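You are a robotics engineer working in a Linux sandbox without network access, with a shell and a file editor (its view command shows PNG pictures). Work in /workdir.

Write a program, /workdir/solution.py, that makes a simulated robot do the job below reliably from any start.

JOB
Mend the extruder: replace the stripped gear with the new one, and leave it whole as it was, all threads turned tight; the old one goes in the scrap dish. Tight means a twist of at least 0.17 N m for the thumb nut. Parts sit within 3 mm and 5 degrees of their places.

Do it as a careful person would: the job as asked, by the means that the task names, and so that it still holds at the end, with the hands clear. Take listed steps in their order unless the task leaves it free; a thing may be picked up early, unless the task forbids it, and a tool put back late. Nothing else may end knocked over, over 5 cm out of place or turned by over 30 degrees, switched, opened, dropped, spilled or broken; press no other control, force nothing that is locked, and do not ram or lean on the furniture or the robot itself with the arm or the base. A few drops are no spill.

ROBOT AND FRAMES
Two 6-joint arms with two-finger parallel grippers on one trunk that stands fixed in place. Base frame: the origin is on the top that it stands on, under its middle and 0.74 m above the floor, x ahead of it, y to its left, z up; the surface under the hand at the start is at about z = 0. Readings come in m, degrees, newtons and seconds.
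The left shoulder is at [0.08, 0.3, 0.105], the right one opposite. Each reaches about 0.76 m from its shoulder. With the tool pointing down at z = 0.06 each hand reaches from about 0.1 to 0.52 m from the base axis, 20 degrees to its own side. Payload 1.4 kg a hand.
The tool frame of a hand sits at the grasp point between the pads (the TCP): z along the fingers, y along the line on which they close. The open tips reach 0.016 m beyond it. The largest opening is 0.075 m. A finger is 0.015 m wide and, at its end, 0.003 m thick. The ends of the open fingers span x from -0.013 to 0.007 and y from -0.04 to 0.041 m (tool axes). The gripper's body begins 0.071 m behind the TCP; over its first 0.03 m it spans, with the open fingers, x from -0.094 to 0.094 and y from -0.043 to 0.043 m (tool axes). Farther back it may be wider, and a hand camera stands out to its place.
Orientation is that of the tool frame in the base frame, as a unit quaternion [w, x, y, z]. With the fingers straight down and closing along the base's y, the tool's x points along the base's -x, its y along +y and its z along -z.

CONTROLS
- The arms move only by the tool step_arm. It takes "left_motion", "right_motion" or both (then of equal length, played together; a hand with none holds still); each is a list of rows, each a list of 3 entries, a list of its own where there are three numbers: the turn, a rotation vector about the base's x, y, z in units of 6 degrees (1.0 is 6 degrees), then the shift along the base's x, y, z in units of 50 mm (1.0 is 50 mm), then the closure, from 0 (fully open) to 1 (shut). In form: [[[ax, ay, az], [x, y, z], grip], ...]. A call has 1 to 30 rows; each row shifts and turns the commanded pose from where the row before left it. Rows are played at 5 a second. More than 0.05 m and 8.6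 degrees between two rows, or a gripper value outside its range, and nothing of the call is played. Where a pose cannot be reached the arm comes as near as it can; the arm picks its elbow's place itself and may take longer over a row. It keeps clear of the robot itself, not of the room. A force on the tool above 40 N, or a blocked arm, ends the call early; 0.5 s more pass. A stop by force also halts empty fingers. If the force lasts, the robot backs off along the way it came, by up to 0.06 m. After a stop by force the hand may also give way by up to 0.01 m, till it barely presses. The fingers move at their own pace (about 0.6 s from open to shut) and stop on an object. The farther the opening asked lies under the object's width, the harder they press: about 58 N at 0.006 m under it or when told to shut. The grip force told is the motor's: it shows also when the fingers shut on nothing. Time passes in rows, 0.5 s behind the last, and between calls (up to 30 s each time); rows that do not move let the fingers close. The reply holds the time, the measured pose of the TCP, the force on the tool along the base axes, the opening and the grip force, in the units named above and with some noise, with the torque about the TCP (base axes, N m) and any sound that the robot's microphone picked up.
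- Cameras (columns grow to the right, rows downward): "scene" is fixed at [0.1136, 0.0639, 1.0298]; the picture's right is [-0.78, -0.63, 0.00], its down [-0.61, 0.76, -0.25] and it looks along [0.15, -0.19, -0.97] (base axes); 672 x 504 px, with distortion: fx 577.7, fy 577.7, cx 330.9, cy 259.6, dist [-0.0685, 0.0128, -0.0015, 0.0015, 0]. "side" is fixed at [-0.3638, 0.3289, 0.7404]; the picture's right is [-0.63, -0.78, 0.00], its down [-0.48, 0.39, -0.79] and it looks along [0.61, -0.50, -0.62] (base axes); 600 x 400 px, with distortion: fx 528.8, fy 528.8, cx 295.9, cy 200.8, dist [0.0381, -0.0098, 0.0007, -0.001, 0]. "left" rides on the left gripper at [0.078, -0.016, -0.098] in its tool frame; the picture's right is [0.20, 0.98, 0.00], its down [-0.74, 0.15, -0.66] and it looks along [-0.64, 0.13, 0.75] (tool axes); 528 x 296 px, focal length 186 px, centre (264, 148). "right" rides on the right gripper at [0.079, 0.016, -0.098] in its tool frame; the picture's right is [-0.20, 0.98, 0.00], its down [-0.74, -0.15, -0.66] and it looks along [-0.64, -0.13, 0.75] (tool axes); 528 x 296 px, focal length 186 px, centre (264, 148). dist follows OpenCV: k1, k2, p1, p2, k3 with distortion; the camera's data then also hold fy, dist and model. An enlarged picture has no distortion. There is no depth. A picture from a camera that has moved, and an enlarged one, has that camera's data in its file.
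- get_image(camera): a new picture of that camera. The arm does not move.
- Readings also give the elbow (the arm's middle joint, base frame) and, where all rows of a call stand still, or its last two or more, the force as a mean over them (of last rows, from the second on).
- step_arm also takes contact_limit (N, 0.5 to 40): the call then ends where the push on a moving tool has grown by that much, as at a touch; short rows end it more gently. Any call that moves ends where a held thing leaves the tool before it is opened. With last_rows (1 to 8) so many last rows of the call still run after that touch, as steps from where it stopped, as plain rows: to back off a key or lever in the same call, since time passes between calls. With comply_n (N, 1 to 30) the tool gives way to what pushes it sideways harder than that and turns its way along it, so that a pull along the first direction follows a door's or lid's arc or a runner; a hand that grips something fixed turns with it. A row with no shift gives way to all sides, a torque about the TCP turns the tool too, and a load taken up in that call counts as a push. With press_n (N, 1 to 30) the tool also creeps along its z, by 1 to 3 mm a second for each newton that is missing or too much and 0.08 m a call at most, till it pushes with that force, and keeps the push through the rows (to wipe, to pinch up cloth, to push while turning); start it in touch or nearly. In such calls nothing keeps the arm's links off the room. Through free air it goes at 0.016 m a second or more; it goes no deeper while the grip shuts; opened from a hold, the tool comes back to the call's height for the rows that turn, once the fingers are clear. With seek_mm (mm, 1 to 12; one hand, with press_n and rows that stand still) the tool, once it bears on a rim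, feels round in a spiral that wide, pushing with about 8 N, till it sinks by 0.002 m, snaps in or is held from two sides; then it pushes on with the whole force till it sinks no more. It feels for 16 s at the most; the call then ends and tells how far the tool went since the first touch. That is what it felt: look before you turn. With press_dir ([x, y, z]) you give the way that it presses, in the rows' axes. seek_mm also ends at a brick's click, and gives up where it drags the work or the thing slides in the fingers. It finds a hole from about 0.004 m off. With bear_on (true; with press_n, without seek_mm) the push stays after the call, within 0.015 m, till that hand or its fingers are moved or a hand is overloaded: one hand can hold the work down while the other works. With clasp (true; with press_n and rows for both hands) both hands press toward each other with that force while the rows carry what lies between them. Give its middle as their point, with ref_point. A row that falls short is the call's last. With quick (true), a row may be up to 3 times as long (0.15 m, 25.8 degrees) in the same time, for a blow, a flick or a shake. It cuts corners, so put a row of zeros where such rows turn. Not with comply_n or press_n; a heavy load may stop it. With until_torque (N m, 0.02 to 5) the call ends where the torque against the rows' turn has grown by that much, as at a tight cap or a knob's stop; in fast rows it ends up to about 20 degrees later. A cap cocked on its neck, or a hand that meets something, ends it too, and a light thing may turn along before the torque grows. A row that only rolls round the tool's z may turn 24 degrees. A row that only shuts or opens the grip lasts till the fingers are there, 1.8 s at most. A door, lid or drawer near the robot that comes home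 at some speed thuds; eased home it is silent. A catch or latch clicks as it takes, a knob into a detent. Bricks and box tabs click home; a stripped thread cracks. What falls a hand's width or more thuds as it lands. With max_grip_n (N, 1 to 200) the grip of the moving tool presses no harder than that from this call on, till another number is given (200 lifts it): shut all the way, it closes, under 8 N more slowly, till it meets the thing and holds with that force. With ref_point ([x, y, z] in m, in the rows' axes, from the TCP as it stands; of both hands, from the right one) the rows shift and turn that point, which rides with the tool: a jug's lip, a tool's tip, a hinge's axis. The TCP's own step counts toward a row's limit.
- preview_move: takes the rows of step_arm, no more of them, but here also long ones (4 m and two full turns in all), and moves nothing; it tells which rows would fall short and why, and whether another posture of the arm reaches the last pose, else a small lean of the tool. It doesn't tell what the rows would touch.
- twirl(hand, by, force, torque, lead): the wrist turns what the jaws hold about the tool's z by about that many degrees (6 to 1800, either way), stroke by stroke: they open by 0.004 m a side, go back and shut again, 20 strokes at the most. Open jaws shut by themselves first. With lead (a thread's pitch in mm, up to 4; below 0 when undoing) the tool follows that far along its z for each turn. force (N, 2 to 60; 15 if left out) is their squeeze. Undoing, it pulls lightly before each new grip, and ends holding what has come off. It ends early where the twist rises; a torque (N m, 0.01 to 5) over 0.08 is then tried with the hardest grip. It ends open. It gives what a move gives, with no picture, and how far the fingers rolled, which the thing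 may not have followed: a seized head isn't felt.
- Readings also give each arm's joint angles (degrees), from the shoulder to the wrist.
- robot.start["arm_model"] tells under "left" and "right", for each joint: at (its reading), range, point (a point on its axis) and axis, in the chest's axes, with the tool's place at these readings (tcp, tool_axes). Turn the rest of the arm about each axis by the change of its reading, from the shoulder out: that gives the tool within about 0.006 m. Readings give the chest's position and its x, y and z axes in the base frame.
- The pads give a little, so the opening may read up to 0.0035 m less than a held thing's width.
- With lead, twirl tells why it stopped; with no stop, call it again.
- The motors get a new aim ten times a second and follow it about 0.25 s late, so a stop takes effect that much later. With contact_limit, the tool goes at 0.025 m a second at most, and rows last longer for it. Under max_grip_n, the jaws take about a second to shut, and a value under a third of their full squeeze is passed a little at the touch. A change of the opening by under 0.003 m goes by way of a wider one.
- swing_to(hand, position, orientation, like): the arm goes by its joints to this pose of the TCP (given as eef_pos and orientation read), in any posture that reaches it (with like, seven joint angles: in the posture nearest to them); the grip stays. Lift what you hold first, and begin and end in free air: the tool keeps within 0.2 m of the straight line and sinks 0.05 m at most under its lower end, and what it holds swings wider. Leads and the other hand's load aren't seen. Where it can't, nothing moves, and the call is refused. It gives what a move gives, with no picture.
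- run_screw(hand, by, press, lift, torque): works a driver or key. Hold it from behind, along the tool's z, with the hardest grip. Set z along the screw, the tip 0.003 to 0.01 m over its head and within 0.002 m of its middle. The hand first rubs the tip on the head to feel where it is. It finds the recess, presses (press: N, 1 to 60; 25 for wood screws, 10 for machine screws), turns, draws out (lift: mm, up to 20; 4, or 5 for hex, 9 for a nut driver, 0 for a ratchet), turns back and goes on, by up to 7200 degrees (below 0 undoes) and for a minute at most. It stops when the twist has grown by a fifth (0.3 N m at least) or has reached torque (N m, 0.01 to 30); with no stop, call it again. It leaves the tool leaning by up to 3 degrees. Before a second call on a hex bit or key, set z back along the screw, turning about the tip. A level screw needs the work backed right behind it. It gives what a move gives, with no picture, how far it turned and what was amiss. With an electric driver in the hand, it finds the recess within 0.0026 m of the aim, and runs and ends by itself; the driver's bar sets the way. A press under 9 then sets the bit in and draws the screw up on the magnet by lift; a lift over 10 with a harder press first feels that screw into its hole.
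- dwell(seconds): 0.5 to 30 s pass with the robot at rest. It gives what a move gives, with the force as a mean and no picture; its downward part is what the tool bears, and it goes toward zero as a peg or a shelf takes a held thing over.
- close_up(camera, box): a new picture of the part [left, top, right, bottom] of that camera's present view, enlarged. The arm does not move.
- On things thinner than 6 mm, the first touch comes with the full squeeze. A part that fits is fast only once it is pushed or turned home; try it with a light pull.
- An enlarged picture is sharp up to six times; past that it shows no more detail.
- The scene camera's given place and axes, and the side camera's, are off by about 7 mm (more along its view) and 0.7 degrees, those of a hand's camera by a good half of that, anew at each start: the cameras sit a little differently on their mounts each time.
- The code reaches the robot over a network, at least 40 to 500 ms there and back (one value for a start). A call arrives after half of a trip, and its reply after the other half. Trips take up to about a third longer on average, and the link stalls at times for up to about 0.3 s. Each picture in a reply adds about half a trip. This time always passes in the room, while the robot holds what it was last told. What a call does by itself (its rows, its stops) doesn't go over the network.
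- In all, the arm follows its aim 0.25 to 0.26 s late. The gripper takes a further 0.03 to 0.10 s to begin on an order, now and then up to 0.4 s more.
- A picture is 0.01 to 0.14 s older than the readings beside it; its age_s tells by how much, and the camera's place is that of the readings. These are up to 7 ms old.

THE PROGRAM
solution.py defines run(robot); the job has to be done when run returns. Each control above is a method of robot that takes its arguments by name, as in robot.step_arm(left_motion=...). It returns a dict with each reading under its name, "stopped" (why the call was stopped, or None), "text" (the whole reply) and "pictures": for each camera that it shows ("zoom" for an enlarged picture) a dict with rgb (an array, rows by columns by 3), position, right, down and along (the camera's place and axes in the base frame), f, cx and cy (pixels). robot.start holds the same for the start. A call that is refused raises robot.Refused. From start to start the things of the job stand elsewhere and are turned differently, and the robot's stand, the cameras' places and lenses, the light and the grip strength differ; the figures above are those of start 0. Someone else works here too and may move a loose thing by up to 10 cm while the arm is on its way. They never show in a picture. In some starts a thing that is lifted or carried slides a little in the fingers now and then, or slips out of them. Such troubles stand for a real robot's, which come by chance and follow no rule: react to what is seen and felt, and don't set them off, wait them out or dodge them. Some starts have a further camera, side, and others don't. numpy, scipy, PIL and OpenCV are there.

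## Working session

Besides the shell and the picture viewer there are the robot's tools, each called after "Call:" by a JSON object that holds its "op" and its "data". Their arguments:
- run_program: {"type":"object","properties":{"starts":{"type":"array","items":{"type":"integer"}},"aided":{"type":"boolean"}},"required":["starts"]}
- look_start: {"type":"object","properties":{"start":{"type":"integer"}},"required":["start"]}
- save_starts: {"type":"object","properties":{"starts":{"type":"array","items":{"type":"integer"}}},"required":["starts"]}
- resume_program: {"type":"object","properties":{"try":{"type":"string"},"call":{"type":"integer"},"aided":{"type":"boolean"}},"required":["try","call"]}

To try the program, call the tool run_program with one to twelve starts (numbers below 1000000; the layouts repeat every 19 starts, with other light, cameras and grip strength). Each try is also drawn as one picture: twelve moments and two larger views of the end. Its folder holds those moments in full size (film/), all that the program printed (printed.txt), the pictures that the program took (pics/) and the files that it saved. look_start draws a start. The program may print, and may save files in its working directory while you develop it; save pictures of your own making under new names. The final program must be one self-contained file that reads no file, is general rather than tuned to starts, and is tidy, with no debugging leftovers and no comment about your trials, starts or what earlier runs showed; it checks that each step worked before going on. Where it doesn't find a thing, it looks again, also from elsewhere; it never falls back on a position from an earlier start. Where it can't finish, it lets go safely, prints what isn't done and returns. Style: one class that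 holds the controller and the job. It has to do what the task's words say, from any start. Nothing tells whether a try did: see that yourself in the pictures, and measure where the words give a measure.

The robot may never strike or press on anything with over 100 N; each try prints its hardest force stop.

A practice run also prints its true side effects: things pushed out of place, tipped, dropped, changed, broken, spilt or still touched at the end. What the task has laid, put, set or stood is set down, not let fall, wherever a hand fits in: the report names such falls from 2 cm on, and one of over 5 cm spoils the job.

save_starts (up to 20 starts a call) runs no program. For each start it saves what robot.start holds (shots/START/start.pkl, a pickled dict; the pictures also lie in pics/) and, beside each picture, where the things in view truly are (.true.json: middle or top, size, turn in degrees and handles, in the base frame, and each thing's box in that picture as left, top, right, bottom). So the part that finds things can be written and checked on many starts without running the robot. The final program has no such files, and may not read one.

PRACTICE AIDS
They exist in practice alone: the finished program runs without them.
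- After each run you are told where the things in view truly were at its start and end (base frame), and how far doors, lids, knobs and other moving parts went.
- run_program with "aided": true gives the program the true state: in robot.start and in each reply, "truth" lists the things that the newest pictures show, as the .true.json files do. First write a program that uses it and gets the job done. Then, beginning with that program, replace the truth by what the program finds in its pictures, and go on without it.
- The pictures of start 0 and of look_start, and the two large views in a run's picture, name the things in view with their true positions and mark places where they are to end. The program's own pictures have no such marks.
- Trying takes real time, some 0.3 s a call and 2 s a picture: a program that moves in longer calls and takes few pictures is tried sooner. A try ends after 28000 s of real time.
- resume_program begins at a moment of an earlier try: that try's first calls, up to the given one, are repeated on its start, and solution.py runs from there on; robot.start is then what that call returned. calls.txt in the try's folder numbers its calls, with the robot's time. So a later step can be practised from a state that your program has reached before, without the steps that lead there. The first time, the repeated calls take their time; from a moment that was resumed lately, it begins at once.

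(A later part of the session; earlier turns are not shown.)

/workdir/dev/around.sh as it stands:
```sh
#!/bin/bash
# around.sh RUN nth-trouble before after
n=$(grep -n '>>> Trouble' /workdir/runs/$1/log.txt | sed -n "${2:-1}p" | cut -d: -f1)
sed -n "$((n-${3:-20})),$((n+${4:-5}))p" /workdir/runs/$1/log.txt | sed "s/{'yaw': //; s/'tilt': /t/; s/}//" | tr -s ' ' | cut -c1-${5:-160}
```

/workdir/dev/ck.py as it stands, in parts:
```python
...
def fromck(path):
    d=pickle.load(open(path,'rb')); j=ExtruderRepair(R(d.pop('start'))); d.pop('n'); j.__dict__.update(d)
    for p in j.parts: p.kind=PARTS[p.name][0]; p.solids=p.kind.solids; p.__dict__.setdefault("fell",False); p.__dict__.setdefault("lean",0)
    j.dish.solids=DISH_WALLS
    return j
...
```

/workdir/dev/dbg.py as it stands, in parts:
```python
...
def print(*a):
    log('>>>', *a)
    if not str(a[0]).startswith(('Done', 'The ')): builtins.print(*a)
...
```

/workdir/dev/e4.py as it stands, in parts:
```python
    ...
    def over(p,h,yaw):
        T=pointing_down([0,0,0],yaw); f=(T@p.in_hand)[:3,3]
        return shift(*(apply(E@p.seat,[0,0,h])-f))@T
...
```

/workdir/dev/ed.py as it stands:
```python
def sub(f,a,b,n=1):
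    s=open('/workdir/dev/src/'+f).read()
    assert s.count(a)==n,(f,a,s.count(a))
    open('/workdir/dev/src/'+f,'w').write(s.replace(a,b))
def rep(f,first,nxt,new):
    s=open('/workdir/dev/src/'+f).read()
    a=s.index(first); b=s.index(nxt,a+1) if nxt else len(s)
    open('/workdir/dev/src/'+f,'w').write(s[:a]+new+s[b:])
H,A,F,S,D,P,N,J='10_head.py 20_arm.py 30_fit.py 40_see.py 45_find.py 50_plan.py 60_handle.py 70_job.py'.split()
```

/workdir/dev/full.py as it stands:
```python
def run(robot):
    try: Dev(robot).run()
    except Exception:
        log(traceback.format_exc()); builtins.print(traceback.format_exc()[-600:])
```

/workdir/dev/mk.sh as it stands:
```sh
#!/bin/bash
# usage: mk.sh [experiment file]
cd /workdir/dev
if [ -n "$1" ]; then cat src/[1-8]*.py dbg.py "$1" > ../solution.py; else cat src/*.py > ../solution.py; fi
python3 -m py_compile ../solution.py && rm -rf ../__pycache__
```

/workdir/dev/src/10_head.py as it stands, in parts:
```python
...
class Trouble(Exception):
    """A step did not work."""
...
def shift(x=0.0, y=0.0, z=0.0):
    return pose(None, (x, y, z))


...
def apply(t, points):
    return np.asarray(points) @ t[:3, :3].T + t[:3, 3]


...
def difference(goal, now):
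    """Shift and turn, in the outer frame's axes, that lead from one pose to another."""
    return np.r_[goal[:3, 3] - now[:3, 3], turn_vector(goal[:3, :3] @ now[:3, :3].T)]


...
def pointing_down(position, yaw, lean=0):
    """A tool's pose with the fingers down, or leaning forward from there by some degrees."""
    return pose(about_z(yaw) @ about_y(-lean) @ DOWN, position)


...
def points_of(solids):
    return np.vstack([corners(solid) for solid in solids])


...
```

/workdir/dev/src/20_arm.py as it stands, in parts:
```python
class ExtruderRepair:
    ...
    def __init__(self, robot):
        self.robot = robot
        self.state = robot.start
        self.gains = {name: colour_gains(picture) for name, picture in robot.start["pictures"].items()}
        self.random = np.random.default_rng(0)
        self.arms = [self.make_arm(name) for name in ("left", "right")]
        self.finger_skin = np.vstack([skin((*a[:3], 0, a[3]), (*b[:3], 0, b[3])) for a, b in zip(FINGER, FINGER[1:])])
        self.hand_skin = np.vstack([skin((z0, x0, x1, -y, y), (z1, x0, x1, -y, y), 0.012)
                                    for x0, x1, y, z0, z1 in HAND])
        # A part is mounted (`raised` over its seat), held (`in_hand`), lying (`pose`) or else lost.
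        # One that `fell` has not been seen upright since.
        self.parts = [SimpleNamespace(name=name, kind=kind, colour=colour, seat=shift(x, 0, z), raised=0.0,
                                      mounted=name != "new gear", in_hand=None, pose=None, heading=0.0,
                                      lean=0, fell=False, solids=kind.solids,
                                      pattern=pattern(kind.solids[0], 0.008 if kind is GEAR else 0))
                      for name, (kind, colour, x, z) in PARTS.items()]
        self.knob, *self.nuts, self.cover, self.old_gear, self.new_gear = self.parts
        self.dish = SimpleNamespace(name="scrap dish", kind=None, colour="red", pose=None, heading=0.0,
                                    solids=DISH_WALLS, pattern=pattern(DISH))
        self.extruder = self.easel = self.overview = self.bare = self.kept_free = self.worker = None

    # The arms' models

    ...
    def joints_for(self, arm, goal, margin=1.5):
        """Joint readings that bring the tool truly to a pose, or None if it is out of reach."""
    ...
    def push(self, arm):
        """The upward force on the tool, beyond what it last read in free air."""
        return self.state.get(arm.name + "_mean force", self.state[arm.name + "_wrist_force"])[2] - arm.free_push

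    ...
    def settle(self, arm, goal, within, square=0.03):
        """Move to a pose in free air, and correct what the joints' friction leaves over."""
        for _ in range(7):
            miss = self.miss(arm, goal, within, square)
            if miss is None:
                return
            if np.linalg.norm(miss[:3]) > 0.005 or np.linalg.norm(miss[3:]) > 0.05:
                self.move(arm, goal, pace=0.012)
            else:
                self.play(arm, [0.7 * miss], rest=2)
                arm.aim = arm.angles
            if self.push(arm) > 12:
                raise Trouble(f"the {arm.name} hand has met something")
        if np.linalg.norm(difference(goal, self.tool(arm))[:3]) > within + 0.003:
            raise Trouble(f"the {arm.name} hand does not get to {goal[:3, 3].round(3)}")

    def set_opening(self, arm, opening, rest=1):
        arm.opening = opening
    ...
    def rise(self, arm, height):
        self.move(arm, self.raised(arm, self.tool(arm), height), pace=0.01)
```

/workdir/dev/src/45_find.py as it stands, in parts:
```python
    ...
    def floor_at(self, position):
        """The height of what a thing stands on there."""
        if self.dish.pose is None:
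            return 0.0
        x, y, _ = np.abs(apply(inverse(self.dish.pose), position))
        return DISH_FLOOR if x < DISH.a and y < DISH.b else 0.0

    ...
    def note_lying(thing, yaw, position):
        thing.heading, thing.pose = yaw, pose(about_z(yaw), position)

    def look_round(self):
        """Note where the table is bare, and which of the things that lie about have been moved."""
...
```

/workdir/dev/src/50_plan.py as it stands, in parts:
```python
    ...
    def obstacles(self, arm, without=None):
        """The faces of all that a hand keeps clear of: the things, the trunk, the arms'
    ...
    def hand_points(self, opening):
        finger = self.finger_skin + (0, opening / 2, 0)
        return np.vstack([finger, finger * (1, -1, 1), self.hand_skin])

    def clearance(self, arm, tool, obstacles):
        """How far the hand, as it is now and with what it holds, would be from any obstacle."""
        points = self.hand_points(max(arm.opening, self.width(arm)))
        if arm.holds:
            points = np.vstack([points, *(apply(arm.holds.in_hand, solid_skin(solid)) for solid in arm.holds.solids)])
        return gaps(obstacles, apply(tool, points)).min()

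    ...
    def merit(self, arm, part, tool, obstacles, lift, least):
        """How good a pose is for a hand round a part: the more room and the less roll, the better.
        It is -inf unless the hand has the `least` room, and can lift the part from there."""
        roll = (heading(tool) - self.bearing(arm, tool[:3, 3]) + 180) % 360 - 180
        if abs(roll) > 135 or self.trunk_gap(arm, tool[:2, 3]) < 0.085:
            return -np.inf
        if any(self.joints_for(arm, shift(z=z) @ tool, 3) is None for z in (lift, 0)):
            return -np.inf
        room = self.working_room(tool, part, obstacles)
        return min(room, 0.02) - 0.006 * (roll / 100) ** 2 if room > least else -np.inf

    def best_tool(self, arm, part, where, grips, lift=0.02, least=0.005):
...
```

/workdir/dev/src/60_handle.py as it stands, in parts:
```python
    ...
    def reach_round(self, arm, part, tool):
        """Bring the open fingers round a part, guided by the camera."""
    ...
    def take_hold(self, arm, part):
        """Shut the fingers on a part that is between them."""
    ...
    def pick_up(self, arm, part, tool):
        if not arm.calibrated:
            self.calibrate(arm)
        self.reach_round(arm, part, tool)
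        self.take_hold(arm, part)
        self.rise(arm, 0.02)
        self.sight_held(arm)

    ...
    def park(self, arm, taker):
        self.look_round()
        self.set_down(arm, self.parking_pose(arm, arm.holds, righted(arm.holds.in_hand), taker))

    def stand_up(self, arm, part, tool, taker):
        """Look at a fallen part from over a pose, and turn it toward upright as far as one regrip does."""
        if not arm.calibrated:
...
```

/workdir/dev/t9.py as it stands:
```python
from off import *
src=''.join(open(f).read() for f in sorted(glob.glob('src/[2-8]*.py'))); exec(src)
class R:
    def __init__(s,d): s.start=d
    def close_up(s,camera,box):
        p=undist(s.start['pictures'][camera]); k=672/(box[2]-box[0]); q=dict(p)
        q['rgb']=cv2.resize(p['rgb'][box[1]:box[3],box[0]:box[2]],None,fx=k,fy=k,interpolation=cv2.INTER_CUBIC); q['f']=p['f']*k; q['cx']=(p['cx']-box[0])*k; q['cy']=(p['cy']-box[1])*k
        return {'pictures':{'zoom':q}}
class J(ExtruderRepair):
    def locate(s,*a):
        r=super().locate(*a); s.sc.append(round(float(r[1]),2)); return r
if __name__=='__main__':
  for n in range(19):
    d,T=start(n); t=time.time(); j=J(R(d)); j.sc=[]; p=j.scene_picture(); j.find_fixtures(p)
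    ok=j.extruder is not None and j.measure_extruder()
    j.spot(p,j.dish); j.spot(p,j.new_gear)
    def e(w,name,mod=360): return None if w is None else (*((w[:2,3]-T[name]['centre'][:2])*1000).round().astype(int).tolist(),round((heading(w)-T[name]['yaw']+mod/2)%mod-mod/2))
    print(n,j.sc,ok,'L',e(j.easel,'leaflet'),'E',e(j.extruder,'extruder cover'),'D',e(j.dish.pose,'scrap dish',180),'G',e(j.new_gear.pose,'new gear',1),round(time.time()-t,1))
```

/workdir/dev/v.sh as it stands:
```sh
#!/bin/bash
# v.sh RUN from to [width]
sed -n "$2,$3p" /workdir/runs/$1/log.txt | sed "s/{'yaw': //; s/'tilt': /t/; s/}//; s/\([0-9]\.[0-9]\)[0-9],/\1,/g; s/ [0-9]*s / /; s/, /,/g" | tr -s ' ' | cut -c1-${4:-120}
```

```bash
cd /workdir/dev; ./v.sh 031_start404 905 1170 140 | grep -v "fit\[.*sh0\.[0-5]" 
```

```text
CKPT 493
#493 put_on second thumb nut
#493 fetch second thumb nut 
#493 look_round
#494 locate[125] 0.93 (array([ 186.8,-229.8]),111)
#494 pick_up left second thumb nut [359.5 389.6 21.6]
#494 reach_round left second thumb nut [359.5 389.6 21.6]
#494 go_round left [359.5 389.6 46.6]
#495 . l25 [355.9 385.2 47.8] y60 t7.4 F [-0.4,0.0,0.73] Tz 0.02 w 0.0414 0 
#496 fit[126] n2 sh0.99 e181 [-7.6 8.1 -1.2] [-0. 0.4 0.3] 0.2s
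#497 . l2 [359. 399.4 42.8] y61 t7.8 F [-1.7,-0.6,-0.54] Tz 0.07 w 0.0414 0 
#498 . l1 [360. 398.9 41.5] y60 t7.8 F [-1.5,-0.4,-0.08] Tz 0.01 w 0.0414 0 
#499 fit[127] n2 sh0.98 e185 [-0.9 0.6 -0.8] [-0.2 0.2 0.1] 0.1s
#500 . l3 [361.4 399.4 20.8] y61 t8.1 F [-0.6,-0.3,0.56] Tz -0.02 w 0.0414 0 
#501 fit[128] n2 sh0.99 e193 [-0.3 -1. -0.2] [-0. 0.2 -0.1] 0.1s
#502 . l1 [361.7 399.4 20.4] y61 t8.1 F [0.4,0.2,1.05] Tz -0.03 w 0.0414 0 
#503 . l1 [360. 398.3 19.2] y61 t7.9 F [1.3,0.6,0.46] Tz 0.0 w 0.0414 0 
#504 . l1 [360. 397.4 19.2] y60 t7.9 F [2.0,0.7,-0.15] Tz -0.04 w 0.0414 0 
#505 . l1 [360.2 398.3 19.8] y61 t8.0 F [0.7,0.1,-0.69] Tz -0.04 w 0.0414 0 
#505 take_hold left second thumb nut
#506 . l0 [360.3 398.5 19.9] y60 t8.1 F [0.0,0.3,-0.11] Tz 0.04 w 0.0238 57 
 TRUE thumb nut# [364. 407. 26.] 15.0,t0
#507 . l3 [360.3 398.7 38.6] y61 t8.1 F [0.0,0.1,-1.53] Tz -0.02 w 0.0238 57 
#508 fit[129] n2 sh0.98 e139 [0.1 0. 0.2] [ 0. 0.1 -0. ] 0.2s
#508 held [ 1.2 -0.1 20. ] axis [-7.9 -0.3] at [361.3 400. 18.7]
#508 swing left second thumb nut
#508 swing -> (-162.17709926663053,7.8229007333694796) raised 0.0
#508 lead_on left second thumb nut [235. -31.8 113. ]
#508 go_round left [233.4 -31.8 140. ]
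 TRUE thumb nut# [407. 422. 7.] -155.0,t180
#509 . l32 [352.4 352.2 163.7] y45 t10.5 F [-2.6,-0.9,-0.8] Tz -0.05 w 0.0 28 stopped in row 12 (left hand): the held thing left the tool; t
>>> Trouble: the second thumb nut slipped out of the fingers.
#509 back_off second thumb nut
#510 . l1 [352.7 352.3 163.8] y46 t10.5 F [-2.2,-0.2,-1.21] Tz 0.01 w 0.0 28 
#511 . l0 [352.7 352.3 163.8] y46 t10.5 F [-1.8,-0.4,-1.21] Tz -0.01 w 0.0 29 
#512 . l2 [355.6 353.1 173.5] y46 t11.1 F [-1.7,-0.5,-1.33] Tz -0.01 w 0.0 28 
#512 put_on second thumb nut
#512 fetch second thumb nut 
#512 find second thumb nut
#513 locate[130] 0.88 (array([402.7,415.8]),-106)
#513 stand_up left second thumb nut [401.4 415.5 21.6] left
#513 go_round left [401.4 415.5 121.6]
#514 . l10 [399.8 415.3 124.1] y17 t8.0 F [-0.1,-0.2,0.74] Tz 0.03 w 0.0746 0 
#515 sight_fallen left second thumb nut
#516 fit[131] n2 sh0.95 e118 [-0.5 1.5 -5.3] [-0.8 0.3 1.3] 0.1s
#516 fit[156] n2 sh0.95 e192 [0.3 2.3 1.8] [ 0.6 0.5 -1.1] 0.2s
#516 pick_up left second thumb nut [397.7 416.7 17.8]
#516 reach_round left second thumb nut [397.7 416.7 17.8]
#516 go_round left [397.7 416.7 92.8]
#517 . l10 [397.5 417.6 87.8] y6 t42.1 F [1.7,0.5,0.44] Tz 0.03 w 0.0416 0 
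#518 fit[157] n2 sh0.87 e244 [-0.1 -1.2 -1.9] [-0.2 0.1 -0.2] 0.2s
#519 . l5 [396.4 415.1 41.9] y6 t43.6 F [0.1,0.2,0.77] Tz 0.02 w 0.0416 0 
#520 . l1 [395.7 415. 39.3] y6 t43.6 F [0.0,-0.2,1.31] Tz 0.04 w 0.0416 0 
#521 fit[158] n2 sh0.74 e298 [-1.1 -0.6 -0.1] [ 0.3 0.1 -0.2] 0.9s
#522 . l3 [397.5 413.5 18.4] y6 t43.1 F [0.1,0.3,1.06] Tz -0.04 w 0.0416 0 
#523 . l1 [396.4 414.2 17.6] y6 t43.0 F [0.5,0.1,1.2] Tz 0.03 w 0.0416 0 
#524 fit[159] n2 sh0.73 e278 [ 1.1 -0.8 -0. ] [0.3 0.2 0.1] 0.6s
#525 . l1 [396.3 414.6 17.4] y6 t43.1 F [0.2,0.5,0.53] Tz 0.03 w 0.0416 0 
#526 . l1 [394.5 415.9 16.6] y6 t43.0 F [1.6,0.2,-0.01] Tz -0.01 w 0.0416 0 
#527 . l1 [395.6 414.6 17.8] y6 t43.2 F [0.7,0.4,-0.76] Tz 0.03 w 0.0416 0 
#527 take_hold left second thumb nut
#528 . l0 [395.4 414.9 18.1] y6 t43.3 F [1.2,0.3,-0.08] Tz 0.0 w 0.0235 57 
 TRUE thumb nut# [407. 422. 27.] -155.0,t180
#529 . l3 [395.5 415.5 38.2] y6 t43.4 F [0.0,-0.0,-1.78] Tz 0.03 w 0.0235 57 
#530 fit[160] n2 sh0.74 e217 [-0.7 0.8 -0.6] [ 0.2 0.3 -0. ] 0.7s
 TRUE thumb nut# [407. 423. 27.] -155.0,t180
#531 fit[161] n2 sh0.77 e172 [-0.8 1.1 -0.6] [ 0.2 0.3 -0. ] 0.8s
#531 fit[162] n2 sh0.85 e172 [-1. 1.4 -0.3] [18.3 10.8 -0.1] 0.2s
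#531 fit[164] n2 sh0.61 e189 [-3.9 6.9 9.2] [29. 17. -0.1] 0.9s
#531 fit[165] n2 sh0.64 e144 [-9. 15.4 -8.6] [-0.3 -0.1 0. ] 0.7s
#531 held [-2.2 -0.1 9.2] axis [39.5 -0.1] at [403.4 416.4 32.9]
#531 park left left
#531 look_round
 TRUE thumb nut# [407. 423. 28.] -155.0,t180
#532 locate[166] 0.93 (array([ 186.9,-229.8]),113)
#532 set_down left [124.7 484.2 10.6]
#532 go_round left [124.7 484.2 30.6]
 TRUE thumb nut# [125. 483. 21.] -88.0,t106
#533 . l16 [126.3 483. 33.4] y41 t31.8 F [-0.7,-1.1,0.19] Tz 0.0 w 0.0235 58 
#534 fit[167] n2 sh0.84 e219 [ 0.1 -0.4 -0.1] [1.1 0.7 0. ] 0.5s
#534 held [-1.9 -0.2 8.9] axis [40.4 -0. ] at [124.4 480.9 24.9]
 TRUE thumb nut# [124. 487. 26.] -89.0,t106
#535 . l2 [124.9 485.7 39. ] y41 t31.5 F [0.2,0.2,-1.11] Tz 0.04 w 0.0235 57 
 TRUE thumb nut# [122. 486. 31.] -88.0,t106
#536 . l1 [124.7 484.3 44. ] y40 t32.1 F [-0.0,0.5,-1.5] Tz 0.0 w 0.0235 58 
 TRUE thumb nut# [120. 483. 22.] -88.0,t105
#537 . l2 [122.2 482.5 34.5] y40 t32.7 F [0.1,-0.6,0.74] Tz 0.06 w 0.0235 57 
 TRUE thumb nut# [122. 485. 17.] -88.0,t106
#538 . l1 [123.7 484.5 29.7] y40 t32.0 F [-0.2,-0.4,-0.16] Tz 0.01 w 0.0235 57 
#538 lower left 0.021
 TRUE thumb nut# [122. 485. 14.] -88.0,t106
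#539 . l1 [123.6 484.6 26.7] y40 t31.9 F [-0.2,-0.5,0.62] Tz 0.0 w 0.0235 57 
#540 . l1 [123.1 484.3 26.3] y40 t32.2 F [0.6,1.0,3.41] Tz 0.03 w 0.0235 57 
 TRUE thumb nut# [120. 484. 14.] -87.0,t105
#541 . l1 [121.8 483.1 26.2] y40 t32.9 F [1.1,1.0,4.98] Tz 0.02 w 0.0235 57 
 TRUE thumb nut# [119. 483. 14.] -87.0,t104
#542 . l1 [121.3 482.3 26. ] y40 t33.2 F [1.5,1.5,6.54] Tz -0.02 w 0.0235 57 
#542 lower -> True
#542 let_go left
 TRUE thumb nut# [119. 482. 14.] -86.0,t104
#543 . l1 [121. 481.8 26.3] y40 t33.6 F [-0.2,-0.3,3.31] Tz 0.02 w 0.0235 57 
 TRUE thumb nut# [122. 484. 13.] -50.0,t90
#544 . l0 [121.3 482. 24.9] y40 t33.3 F [0.3,0.2,0.67] Tz 0.01 w 0.0396 0 
#545 . l4 [123.2 482.2 50. ] y40 t33.1 F [-0.1,0.6,-1.21] Tz 0.03 w 0.0396 0 
#545 find second thumb nut
#546 locate[168] 0.80 (array([114.6,475.7]),-83)
#546 look_round
#547 locate[169] 0.89 (array([121.1,473.1]),166)
#547 locate[169] 0.93 (array([ 186.8,-229.8]),173)
#547 stand_up left second thumb nut [115.1 474.4 21.6] left
#547 go_round left [115.1 474.4 56.6]
#548 . l14 [111.5 472.9 59.2] y110 t7.9 F [0.5,0.9,0.36] Tz 0.01 w 0.0746 0 
#549 locate[170] 0.77 (array([114.,481.]),38)
#549 sight_fallen left second thumb nut
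#550 fit[190] n2 sh0.86 e160 [-0.6 -2.6 -4.6] [-21. -1.5 0. ] 0.2s
#550 fit[191] n2 sh0.86 e160 [-0.5 2.9 -4.4] [ 9. -1.5 -0. ] 0.3s
#550 fit[192] n2 sh0.87 e160 [-0.4 7.6 -1.7] [39. -1.6 -0. ] 0.4s
#550 pick_up left second thumb nut [116.7 476. 23. ]
#550 reach_round left second thumb nut [116.7 476. 23. ]
#550 go_round left [116.7 476. 43. ]
#551 . l12 [119.5 477.4 45.7] y44 t2.2 F [0.1,0.2,0.61] Tz 0.02 w 0.0407 0 
#552 fit[197] n2 sh0.92 e229 [-0.8 0.3 1.5] [ 1.7 -0.8 0. ] 0.2s
#553 . l1 [117.6 474.8 42.4] y41 t2.0 F [0.8,1.6,0.24] Tz 0.02 w 0.0407 0 
#554 . l1 [117.4 474.9 42.4] y40 t2.0 F [0.4,1.4,-0.31] Tz 0.02 w 0.0407 0 
#555 . l1 [115.9 475.5 42.7] y40 t2.0 F [0.6,-0.3,-0.99] Tz 0.03 w 0.0407 0 
#556 fit[198] n2 sh0.92 e224 [-0.2 -1.1 1.3] [-0.2 -0.5 -0. ] 0.2s
#557 . l2 [115.2 477.8 26. ] y41 t2.0 F [-0.0,-0.2,0.68] Tz 0.0 w 0.0407 0 
#558 . l1 [115.8 476.7 23.6] y40 t2.2 F [-0.4,0.0,0.41] Tz 0.0 w 0.0407 0 
#559 fit[199] n2 sh0.98 e208 [0.1 1.4 0.8] [ 0.3 -0.3 0. ] 0.1s
#560 . l1 [116.1 477.4 23.6] y40 t2.0 F [0.0,0.2,0.61] Tz -0.01 w 0.0407 0 
#561 . l1 [116.1 476.2 22.9] y40 t2.1 F [0.4,1.0,0.21] Tz -0.01 w 0.0407 0 
#561 take_hold left second thumb nut
 TRUE thumb nut# [121. 484. 12.] -50.0,t90
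#562 . l0 [115.9 476. 22.5] y40 t2.0 F [0.6,1.6,0.85] Tz -0.02 w 0.0238 57 
 TRUE thumb nut# [122. 484. 30.] -51.0,t91
#563 . l3 [115.2 475.6 40.3] y40 t1.8 F [0.6,-0.2,-1.42] Tz 0.03 w 0.0238 57 
#564 fit[200] n2 sh0.94 e143 [-0.6 0.4 0.4] [-0.1 -0.1 -0. ] 0.1s
#564 held [-9.2 -0.4 8.6] axis [57.3 -0.3] at [122.6 481.1 31.5]
#564 park left left
#564 look_round
#565 locate[201] 0.93 (array([ 186.9,-229.6]),-70)
#565 set_down left [118.8 484.1 17.8]
#565 go_round left [118.8 484.1 37.8]
 TRUE thumb nut# [102. 551. 7.] 31.0,t180
#566 . l13 [118.8 483.8 41.2] y99 t32.1 F [0.3,-0.5,0.41] Tz -0.01 w 0.0 37 stopped in row 15 (left hand): the held thing left the tool; the
>>> Trouble: the second thumb nut slipped out of the fingers.
#566 back_off second thumb nut
#567 . l1 [118.7 483.8 41.2] y99 t32.1 F [0.2,0.0,-0.06] Tz -0.02 w 0.0 37 
#568 . l0 [118.7 483.8 41.2] y99 t32.1 F [-0.0,-0.0,0.13] Tz -0.01 w 0.0 37 
#569 . l2 [118.3 481.5 51.1] y99 t29.1 F [0.4,2.1,-0.17] Tz 0.02 w 0.0 37 
#569 put_on second thumb nut
#569 fetch second thumb nut 
#569 find second thumb nut
#570 locate[202] 0.00 None
#571 locate[203] 0.49 (array([543.,591.]),-154)
#571 go_round left [262.7 354.4 160. ]
#572 . l15 [264.3 355.8 159.6] y15 t4.6 F [-0.1,-0.2,-1.16] Tz 0.04 w 0.0 37 
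#573 locate[204] 0.42 (array([534. ,453.7]),-2)
#573 go_round left [259.3 393. 160. ]
#574 . l2 [259. 394.3 160.1] y24 t4.2 F [-1.6,-0.2,-1.55] Tz -0.04 w 0.0 37 
#575 locate[205] 0.76 (array([101.4,541.5]),-14)
#575 stand_up left second thumb nut [101.2 540.1 21.6] left
#575 go_round left [101.2 540.1 56.6]
#576 . l11 [ 97.9 538.2 59.7] y79 t7.9 F [-0.0,-0.2,0.94] Tz -0.01 w 0.0748 0 
#577 locate[206] 0.96 (array([ 97.5,545.3]),51)
#577 sight_fallen left second thumb nut
#578 fit[207] n2 sh0.91 e124 [-5.1 -3. -3.1] [-0.5 -0.1 0.5] 0.1s
#578 fit[208] n2 sh0.90 e105 [-2.4 -3. -6.8] [ 2. -0.1 -2.4] 0.1s
#578 fit[209] n2 sh0.90 e108 [-2.4 2.6 -7.7] [ 19.8 -0.1 -24.1] 0.3s
#578 fit[218] n2 sh0.65 e124 [ 0.8 -4.8 -0.5] [-14.6 -0.2 17.7] 0.5s
#578 fit[219] n2 sh0.86 e107 [-0.5 -6.2 -6.1] [-9. -0.2 10.8] 0.1s
#578 fit[232] n2 sh0.92 e206 [ 5.3 -2.9 -1.4] [ 0.5 0.2 -1.1] 0.1s
#578 pick_up left second thumb nut [101.2 540.4 17.8]
#578 reach_round left second thumb nut [101.2 540.4 17.8]
#578 go_round left [101.2 540.4 37.8]
#579 . l10 [102.8 540.7 35.1] y120 t42.5 F [0.0,-0.1,0.74] Tz 0.01 w 0.0407 0 
#580 fit[233] n2 sh0.84 e307 [-1.5 0.9 0.1] [0.2 0. 0. ] 0.5s
#581 . l1 [103.2 540.8 36.8] y120 t42.7 F [0.3,1.2,-0.21] Tz -0.01 w 0.0407 0 
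#582 . l1 [103.9 540.9 37.7] y120 t42.8 F [0.7,0.8,-0.44] Tz 0.01 w 0.0407 0 
#583 . l1 [103.7 540.6 38.8] y120 t42.9 F [0.8,0.9,0.13] Tz -0.04 w 0.0407 0 
#584 . l1 [102.4 539.5 38. ] y121 t42.9 F [1.0,1.1,0.24] Tz -0.02 w 0.0407 0 
#585 fit[234] n2 sh0.83 e300 [ 0.2 -0.2 -0.2] [0.1 0.1 0.3] 0.6s
#586 . l2 [100. 533. 17.2] y120 t42.3 F [-0.0,-3.6,6.63] Tz -0.08 w 0.0405 0 
#587 . l1 [ 98.6 533.6 17.1] y120 t42.5 F [1.8,-11.1,16.41] Tz -0.16 w 0.0403 0 
>>> Trouble: the left hand has met something.
#587 back_off second thumb nut
#588 . l1 [ 98.6 533.6 16.9] y120 t42.4 F [1.8,-11.4,16.04] Tz -0.16 w 0.0403 0 
#589 . l0 [ 98.7 533.6 17. ] y120 t42.4 F [1.3,-11.7,15.87] Tz -0.19 w 0.0403 0 
#590 . l4 [104.1 543.8 47. ] y120 t43.8 F [0.1,0.3,-1.37] Tz 0.01 w 0.0407 0 
#590 put_on second thumb nut
#590 fetch second thumb nut 
#590 look_round
#591 locate[235] 0.93 (array([ 187. ,-229.8]),60)
>>> Trouble: no hand gets at the second thumb nut.
#591 back_off second thumb nut
#592 . l1 [104.2 544. 47.4] y120 t43.8 F [-0.0,0.1,-0.96] Tz 0.02 w 0.0407 0 
#593 . l0 [104.1 544. 47.4] y120 t43.8 F [0.1,-0.1,-1.57] Tz -0.04 w 0.0407 0 
#594 . l2 [104.2 545.2 57.8] y120 t43.9 F [0.3,-0.0,-1.16] Tz 0.0 w 0.0407 0 
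```

```bash
cd /workdir/dev; python3 mont.py ../runs/031_start404/log.pkl "[202,203,205,206,232,233,234,235]" 4; ls ../runs/031_start404 ../runs/031_start404/film | head -60; sed -n 1140,1160p ../runs/031_start404/log.txt | cut -c1-200 | grep "586\|587"; grep -n "^58[5-8]\|^ *58[5-8]" ../runs/031_start404/calls.txt | cut -c1-300
```

```text
../runs/031_start404:
calls.txt
ck_0.pkl
ck_112.pkl
ck_15.pkl
ck_183.pkl
ck_217.pkl
ck_292.pkl
ck_350.pkl
ck_395.pkl
ck_44.pkl
ck_493.pkl
film
film.png
log.pkl
log.txt
pics
printed.txt
solution.py

../runs/031_start404/film:
00_0s.png
01_41s.png
02_81s.png
03_126s.png
04_183s.png
05_268s.png
06_342s.png
07_484s.png
08_681s.png
09_852s.png
10_995s.png
11_1151s.png
#586 1110s        . l2 [100.  533.   17.2] y120 t42.3 F [-0.05, -3.62, 6.63] Tz -0.08 w 0.0405 0  
#587 1111s        . l1 [ 98.6 533.6  17.1] y120 t42.5 F [1.82, -11.1, 16.41] Tz -0.16 w 0.0403 0  
#587 1111s back_off second thumb nut
585:585 1108.2 s close_up
586:586 1110.2 s step_arm
587:587 1111.4 s step_arm
588:588 1112.6 s step_arm
```

View /tmp/m1.png

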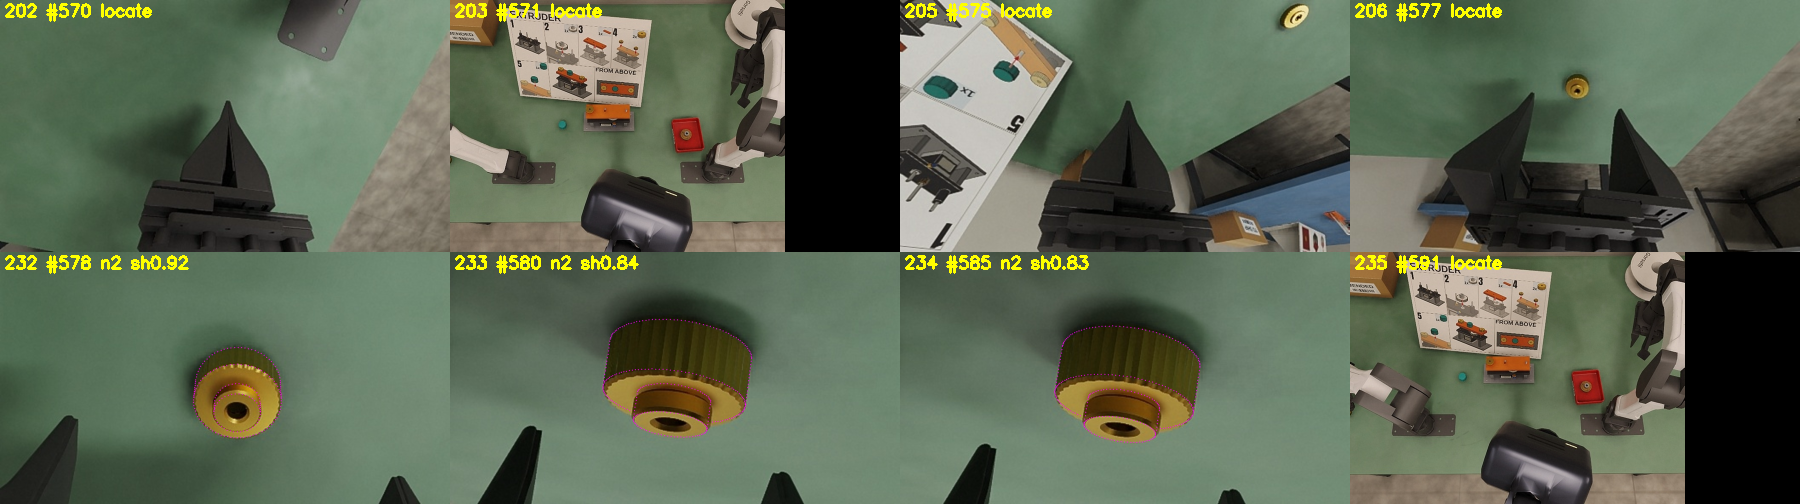

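```bash
cd /workdir/dev; cat ck.py; cat > /tmp/q.py <<'EOF'
import os; os.chdir('/workdir/dev')
import sys; sys.path.insert(0,'.')
from ck import *
j=fromck('../runs/031_start404/ck_493.pkl')
a=j.arms[0]
print(np.degrees(a.limits).round(1).T, np.degrees(a.errors[:6]).round(1), a.errors[6:8])
for p,y,l in (((.1012,.5404,.0178),120,42.5),((.1,.533,.0172),120,42.5),((.3956,.4146,.0178),6,43)):
    T=pointing_down(p,y,l); q=j.joints_for(a,T,0)
    pts=apply(T,j.hand_points(0.041)); 
    print(np.degrees(q).round(1), 'lowest',pts[:,2].min().round(4), j.hand_points(0.041)[pts[:,2].argmin()], 'hand only',apply(T,j.hand_skin)[:,2].min().round(4), 'room',j.clearance(a,T,j.obstacles(a,j.nuts[1])))
EOF
python3 /tmp/q.py; ls ../runs/031_start404/pics | tail -5
```

```text
from t9 import *
import __main__
def fromck(path):
    d=pickle.load(open(path,'rb')); j=ExtruderRepair(R(d.pop('start'))); d.pop('n'); j.__dict__.update(d)
    for p in j.parts: p.kind=PARTS[p.name][0]; p.solids=p.kind.solids; p.__dict__.setdefault("fell",False); p.__dict__.setdefault("lean",0)
    j.dish.solids=DISH_WALLS
    return j
def mm(v): return (np.asarray(v)*1000).round(1)
[[-148.  -88.    2.  -88.    2. -118.]
 [ 173.  118.  175.   88.  178.  118.]] [-0.4 -0.1  0.1 -4.  -1.  -2. ] [-0.02006676 -0.00560457]
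[-59.8 -14.1 147.1  27.3 126.7  54.3] lowest 0.0016 [0.0065 0.0205 0.016 ] hand only 0.0163 room 0.04802929159186416
[-59.1 -15.8 148.3  28.2 127.   55.1] lowest 0.001 [0.0065 0.0205 0.016 ] hand only 0.0157 room 0.04682929159186418
[-21.5   4.6 133.9   4.1  80.8  -9.7] lowest 0.0017 [0.0065 0.0205 0.016 ] hand only 0.0152 room 0.018433246010251203
654_zoom.png
658_zoom.json
658_zoom.png
662_zoom.json
662_zoom.png
```

```bash
cd /workdir/dev; cat > /tmp/e.py <<'EOF'
import sys; sys.path.insert(0,'/workdir/dev')
from ed import *
sub(A,'''        """Move to a pose in free air, and correct what the joints' friction leaves over."""
''','''        """Move to a pose in free air, and correct what the joints' friction leaves over.
        Where the tool touches down lightly, it stays a little higher."""
''')
sub(A,'''                raise Trouble(f"the {arm.name} hand has met something")
''','''                raise Trouble(f"the {arm.name} hand has met something")
            if self.push(arm) > 5:
                goal = shift(z=0.0015) @ goal
                self.rise(arm, 0.006)
''')
sub(H,'''self.bare = self.kept_free = self.worker = None
''','''self.bare = self.kept_free = self.worker = None
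        self.failed_grips = []
''')
sub(P,'''        """How good a pose is for a hand round a part: the more room and the less roll, the better.
        It is -inf unless the hand has the `least` room, and can lift the part from there."""
''','''        """How good a pose is for a hand round a part: the more room, the less roll and the fewer
        failures there, the better. It is -inf unless the hand has the `least` room, and can lift the part."""
''')
sub(P,'''        return min(room, 0.02) - 0.006 * (roll / 100) ** 2 if room > least else -np.inf
''','''        failures = sum(np.linalg.norm(difference(tool, grip) * (30, 30, 30, 1, 1, 1)) < 0.5 for grip in self.failed_grips)
        return min(room, 0.02) - 0.006 * (roll / 100) ** 2 - 0.008 * failures if room > least else -np.inf
''')
sub(N,'''        self.reach_round(arm, part, tool)
        self.take_hold(arm, part)
        self.rise(arm, 0.02)
''','''        self.failed_grips.append(tool)
        self.reach_round(arm, part, tool)
        self.take_hold(arm, part)
        self.failed_grips.pop()
        self.rise(arm, 0.02)
''')
sub(N,'''                self.look_round()
            useful =''','''                self.look_round()
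            if part.fell:
                middle = apply(part.pose, points_of(part.solids)).mean(0)
                self.note_lying(part, part.heading, (*middle[:2], self.floor_at(middle)))
            useful =''')
EOF
python3 /tmp/e.py; ./around.sh 031_start402 1 45 30 130
```

```text
#230 484s park left right
#230 484s look_round
 TRUE stripped gear [237. 7. 96.] -90.0, t1
#231 484s set_down left [140. -20.1 25.5]
#231 484s go_round left [140. -20.1 45.5]
 TRUE stripped gear [136. -27. 30.] -80.0, t1
#232 494s . l11 [140.1 -21. 47.3] y-80 t1.0 F [-0.22, 0.35, 0.15] Tz -0.02 w 0.0144 58 
#233 494s fit[51] n3 sh0.82 e249 [ 0.1 0. -0.2] [0. 0. 0.] 0.7s
#233 494s held [-0.3 0.1 25.7] axis [ 0.6 -0. ] at [140.4 -21. 21.2]
 TRUE stripped gear [136. -26. 14.] -80.0, t0
#234 497s . l2 [140.7 -20.4 30.9] y-80 t0.7 F [-0.07, 0.84, 0.57] Tz -0.04 w 0.0144 58 
#234 497s lower left 0.0202
 TRUE stripped gear [136. -26. 12.] -80.0, t1
#235 498s . l1 [140.6 -20. 29. ] y-80 t0.8 F [-0.11, 0.89, 0.55] Tz -0.07 w 0.0144 58 
 TRUE stripped gear [136. -26. 11.] -80.0, t1
#236 499s . l1 [139.9 -20.5 27.7] y-80 t0.7 F [0.21, 0.66, 0.53] Tz -0.03 w 0.0144 58 
 TRUE stripped gear [136. -26. 10.] -80.0, t0
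#237 500s . l1 [140.3 -20.2 26.9] y-80 t0.6 F [0.2, -2.35, 9.54] Tz -0.03 w 0.0144 58 
#237 500s lower -> True
#237 500s let_go left
#238 502s . l1 [139.5 -20. 26.9] y-80 t0.5 F [0.64, -2.69, 7.13] Tz -0.07 w 0.0144 58 
 TRUE stripped gear [137. -25. 10.] -80.0, t0
#239 503s . l0 [139. -19.4 26.4] y-80 t0.4 F [0.39, -2.36, 5.12] Tz -0.03 w 0.0294 0 
#240 505s . l4 [138.8 -17.4 52.9] y-80 t0.6 F [-0.16, -0.29, -1.12] Tz -0.03 w 0.0294 0 
#241 505s fit[52] n3 sh0.85 e333 [-0.7 1.2 2.2] [ 0. -0.6 0.3] 0.2s
#241 505s fetch stripped gear 
#241 505s look_round
#242 505s pick_up right stripped gear [140.9 -18. 27.4]
#242 505s calibrate right
#242 505s go_round left [262.8 354.4 160. ]
#243 534s . l24 [261.4 354. 163.4] y15 t0.3 F [1.08, 0.47, 0.93] Tz -0.01 w 0.0294 0 
#243 534s go_round right [ 262.8 -354.4 160. ]
#244 535s . r1 [ 262.9 -353.9 160. ] y-15 t0.1 F [-0.13, -0.14, -0.72] Tz 0.0 w 0.075 0 
#245 535s tips[53] right True [-3. -2.2 1.5]
#245 535s go_round right [241.5 37.2 165. ]
#246 541s . r19 [237.4 34.2 167.3] y62 t11.6 F [-1.24, -2.21, -1.37] Tz -0.01 w 0.075 0 
#247 541s fit[54] n14 sh0.86 e594 [ 5.9 -4.1 2.2] [0.2 0.2 1.3] 0.5s
#247 541s go_round right [241.5 37.2 165. ]
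#248 545s . r8 [244.1 41.4 164.5] y106 t8.9 F [0.35, -0.09, 0.19] Tz 0.03 w 0.075 0 
#249 545s fit[55] n14 sh0.90 e506 [-1.3 -0.3 0.2] [ 0.1 -0. 0.5] 0.4s
#249 545s go_round right [241.5 37.2 165. ]
#250 550s . r15 [242.2 36.1 164. ] y18 t8.0 F [-0.52, 0.06, -0.59] Tz 0.01 w 0.075 0 
#251 550s fit[56] n14 sh0.77 e798 [ 0.3 -1.5 0.1] [-0.5 0.1 -0.1] 1.5s
#251 550s reach_round right stripped gear [140.9 -18. 27.4]
#251 550s go_round right [140.9 -18. 47.4]
>>> Trouble: no clear way leads the right hand to [ 0.141 -0.018 0.047].
#251 550s back_off stripped gear
#252 554s . r1 [242.6 36.2 163.6] y18 t8.1 F [0.93, 1.46, 0.58] Tz -0.01 w 0.0315 0 
#253 555s . r0 [242.6 36.2 163.5] y18 t8.1 F [0.77, 1.44, 0.98] Tz 0.0 w 0.0315 0 
#254 556s . r2 [241.4 33.3 172.6] y18 t11.2 F [1.23, 2.33, 1.07] Tz 0.01 w 0.0315 0 
#254 556s scrap stripped gear
#254 556s look_round
#255 556s fetch stripped gear 
#255 556s look_round
#256 556s pick_up right stripped gear [140.9 -18. 27.4]
#256 556s reach_round right stripped gear [140.9 -18. 27.4]
#256 556s go_round right [140.9 -18. 52.4]
#257 566s . r13 [140.8 -18.4 54. ] y89 t0.9 F [0.33, 0.52, 0.42] Tz -0.04 w 0.0315 0 
#258 566s fit[57] n3 sh0.83 e329 [-0.5 0.3 -0.2] [0.1 0.3 0.4] 0.8s
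#259 569s . r1 [139.7 -17.7 47.6] y91 t0.5 F [0.19, 0.66, 0.51] Tz -0.02 w 0.0315 0 
#260 569s fit[58] n3 sh0.86 e328 [-0.1 0.4 -0.1] [0.1 0.1 0. ] 0.3s
#261 571s . r3 [140.9 -17.7 29.3] y91 t0.3 F [-0.02, -0.5, 0.88] Tz -0.03 w 0.0315 0 
#262 572s . r1 [141.2 -17.6 27.6] y91 t0.4 F [-0.25, 0.05, 0.96] Tz -0.05 w 0.0315 0 
#263 572s fit[59] n3 sh0.88 e287 [-0. 0. -0.1] [ 0.1 0. -0.1] 0.2s
#263 572s take_hold right stripped gear
#264 574s . r0 [141.3 -17.6 27.5] y91 t0.3 F [-0.35, -1.01, 1.43] Tz -0.01 w 0.0147 58 
 TRUE stripped gear [137. -23. 25.] -79.0, t0
#265 576s . r3 [141.1 -16.4 43.5] y91 t0.5 F [0.03, 0.04, -1.7] Tz -0.03 w 0.0147 58 
#266 576s fit[60] n3 sh0.78 e251 [-0.1 -0.1 0.1] [ 0.1 -0. 0. ] 0.6s
#266 576s held [ 0.6 0.1 27.2] axis [-0.3 -0.1] at [141.5 -16.8 16.4]
#266 576s go_round right [ 253.7 -265.3 71.2]
 TRUE stripped gear [ 250. -271. 58.] -120.0, t1
#267 582s . r18 [ 254.7 -265.6 74.2] y50 t0.6 F [-0.1, 0.32, 0.48] Tz -0.03 w 0.0147 58 
#268 582s set_down right [ 253.7 -265.3 31.2]
#268 582s go_round right [ 253.7 -265.3 51.2]
 TRUE stripped gear [ 249. -272. 35.] -120.0, t0Traceback (most recent call last):
  File "/tmp/e.py", line 13, in <module>
    sub(H,'''self.bare = self.kept_free = self.worker = None
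    ~~~^^^^^^^^^^^^^^^^^^^^^^^^^^^^^^^^^^^^^^^^^^^^^^^^^^^^^
    ''','''self.bare = self.kept_free = self.worker = None
    ^^^^^^^^^^^^^^^^^^^^^^^^^^^^^^^^^^^^^^^^^^^^^^^^^^^^^^
            self.failed_grips = []
            ^^^^^^^^^^^^^^^^^^^^^^
    ''')
    ^^^^
  File "/workdir/dev/ed.py", line 3, in sub
    assert s.count(a)==n,(f,a,s.count(a))
           ^^^^^^^^^^^^^
AssertionError: ('10_head.py', 'self.bare = self.kept_free = self.worker = None\n', 0)
```

```bash
cd /workdir/dev; grep -n "kept_free = self.worker" src/*.py; python3 - <<'EOF'
s=open('/tmp/e.py').read()
a=s.index("sub(A,"); b=s.index("sub(H,")
s=s[:a]+s[b:].replace("sub(H,","sub(A,",1)
exec(s)
EOF
diff -r src_old5 src | head -120; awk 'length>120{print FILENAME": "FNR}' src/*.py
```

```text
src/20_arm.py:23:        self.extruder = self.easel = self.overview = self.bare = self.kept_free = self.worker = None
diff -r src_old5/10_head.py src/10_head.py
111c111
<     """A held part is not made out."""
---
>     """Something is not made out in a picture."""
diff -r src_old5/20_arm.py src/20_arm.py
23a24
>         self.failed_grips = []
213c214,215
<         """Move to a pose in free air, and correct what the joints' friction leaves over."""
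---
>         """Move to a pose in free air, and correct what the joints' friction leaves over.
>         Where the tool touches down lightly, it stays a little higher."""
224a227,229
>             if self.push(arm) > 5:
>                 goal = shift(z=0.0015) @ goal
>                 self.rise(arm, 0.006)
diff -r src_old5/30_fit.py src/30_fit.py
94c94,95
<         """Fit a shape to a picture, starting from its pose `seen_as` in the camera's frame.
---
>         """Fit a shape to a picture, searching in turn round its expected pose `seen_as` in the
>         camera's frame and round the best pose so far.
100,105c101,108
<         best = SimpleNamespace(share=0.0, merit=-np.inf)
<         places, normals, rates = self.visible_edges(picture, solids, seen_as, screens)
<         if len(places) < 20:
<             return best
<         for _ in range(2):
<             for step in [np.zeros(6), *self.likely_steps(image, places, normals, rates, doubt)]:
---
>         best = SimpleNamespace(share=0.0, merit=-np.inf, pose=seen_as)
>         for afresh in (True, False, True, False):
>             start, searched = (seen_as, doubt) if afresh else (best.pose, doubt / 4)
>             places, normals, rates = self.visible_edges(picture, solids, start, screens)
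>             if len(places) < 20 or best.share > 0.85:
>                 break
>             for step in [np.zeros(6), *self.likely_steps(image, places, normals, rates, searched)]:
>                 step = pose_step(inverse(seen_as) @ start @ small_pose(step))
108,109d110
<             if best.share > 0.85:
<                 break
diff -r src_old5/40_see.py src/40_see.py
112c112
<         raise Trouble(f"the {arm.name} camera does not make out the extruder")
---
>         raise Unseen(f"the {arm.name} camera does not make out the extruder")
diff -r src_old5/50_plan.py src/50_plan.py
118,119c118,119
<         """How good a pose is for a hand round a part: the more room and the less roll, the better.
<         It is -inf unless the hand has the `least` room, and can lift the part from there."""
---
>         """How good a pose is for a hand round a part: the more room, the less roll and the fewer
>         failures there, the better. It is -inf unless the hand has the `least` room, and can lift the part."""
126c126,127
<         return min(room, 0.02) - 0.006 * (roll / 100) ** 2 if room > least else -np.inf
---
>         failures = sum(np.linalg.norm(difference(tool, grip) * (30, 30, 30, 1, 1, 1)) < 0.5 for grip in self.failed_grips)
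>         return min(room, 0.02) - 0.006 * (roll / 100) ** 2 - 0.008 * failures if room > least else -np.inf
diff -r src_old5/60_handle.py src/60_handle.py
23,24c23,25
<                     self.sight_extruder(arm)
<                     views, arm.calibrated = views + 1, True
---
>                     with suppress(Unseen):
>                         self.sight_extruder(arm)
>                         views, arm.calibrated = views + 1, True
27a29,30
>         if arm is self.worker and not views:
>             raise Trouble(f"the {arm.name} camera makes out the extruder from nowhere")
66a70
>         self.failed_grips.append(tool)
68a73
>         self.failed_grips.pop()
121a127,129
>             if part.fell:
>                 middle = apply(part.pose, points_of(part.solids)).mean(0)
>                 self.note_lying(part, part.heading, (*middle[:2], self.floor_at(middle)))
src/50_plan.py: 126
```

```bash
cd /workdir/dev; cat > /tmp/e.py <<'EOF'
import sys; sys.path.insert(0,'/workdir/dev')
from ed import *
sub(P,'''        failures = sum(np.linalg.norm(difference(tool, grip) * (30, 30, 30, 1, 1, 1)) < 0.5 for grip in self.failed_grips)
''','''        failures = sum(np.linalg.norm(difference(tool, failed) * (30, 30, 30, 1, 1, 1)) < 0.5
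                       for failed in self.failed_grips)
''')
EOF
python3 /tmp/e.py; ./mk.sh full.py; cat sl.py; python3 sl.py 2>&1 | tail -40
```

```text
import glob,re,sys
for f in sorted(sum((glob.glob(f'/workdir/runs/{p}*/log.txt') for p in sys.argv[1:]),[])):
    L=open(f).read().split('\n')
    for i,l in enumerate(L):
        m=re.search(r'Trouble: the (.*) slipped',l)
        if m:
            key=m[1].split()[-1] if 'gear' not in m[1] else m[1]
            ctx=[re.sub(r'^#\d+ \d+s\s+','',x).split()[0] for x in L[max(0,i-30):i] if re.match(r'#\d+ \d+s\s+(go_round|draw_off|take_hold|line_up|lead_on|set_down|lower|park|pick_up) left|.*right',x) and ' . ' not in x][-3:]
            pos=[re.search(r'\[.*?\]',x)[0] for x in L[i-4:i] if re.search(r' \. [lr]\d',x)][-1:]
            tr=[x.split('TRUE')[1] for x in L[i-3:i+25] if 'TRUE' in x and key in x][-1:]
            print(f.split('/')[-2],m[1],ctx,pos,re.sub(r"\s+"," ",str(tr)).replace("'yaw': ","").replace("'tilt': ","t"))
```

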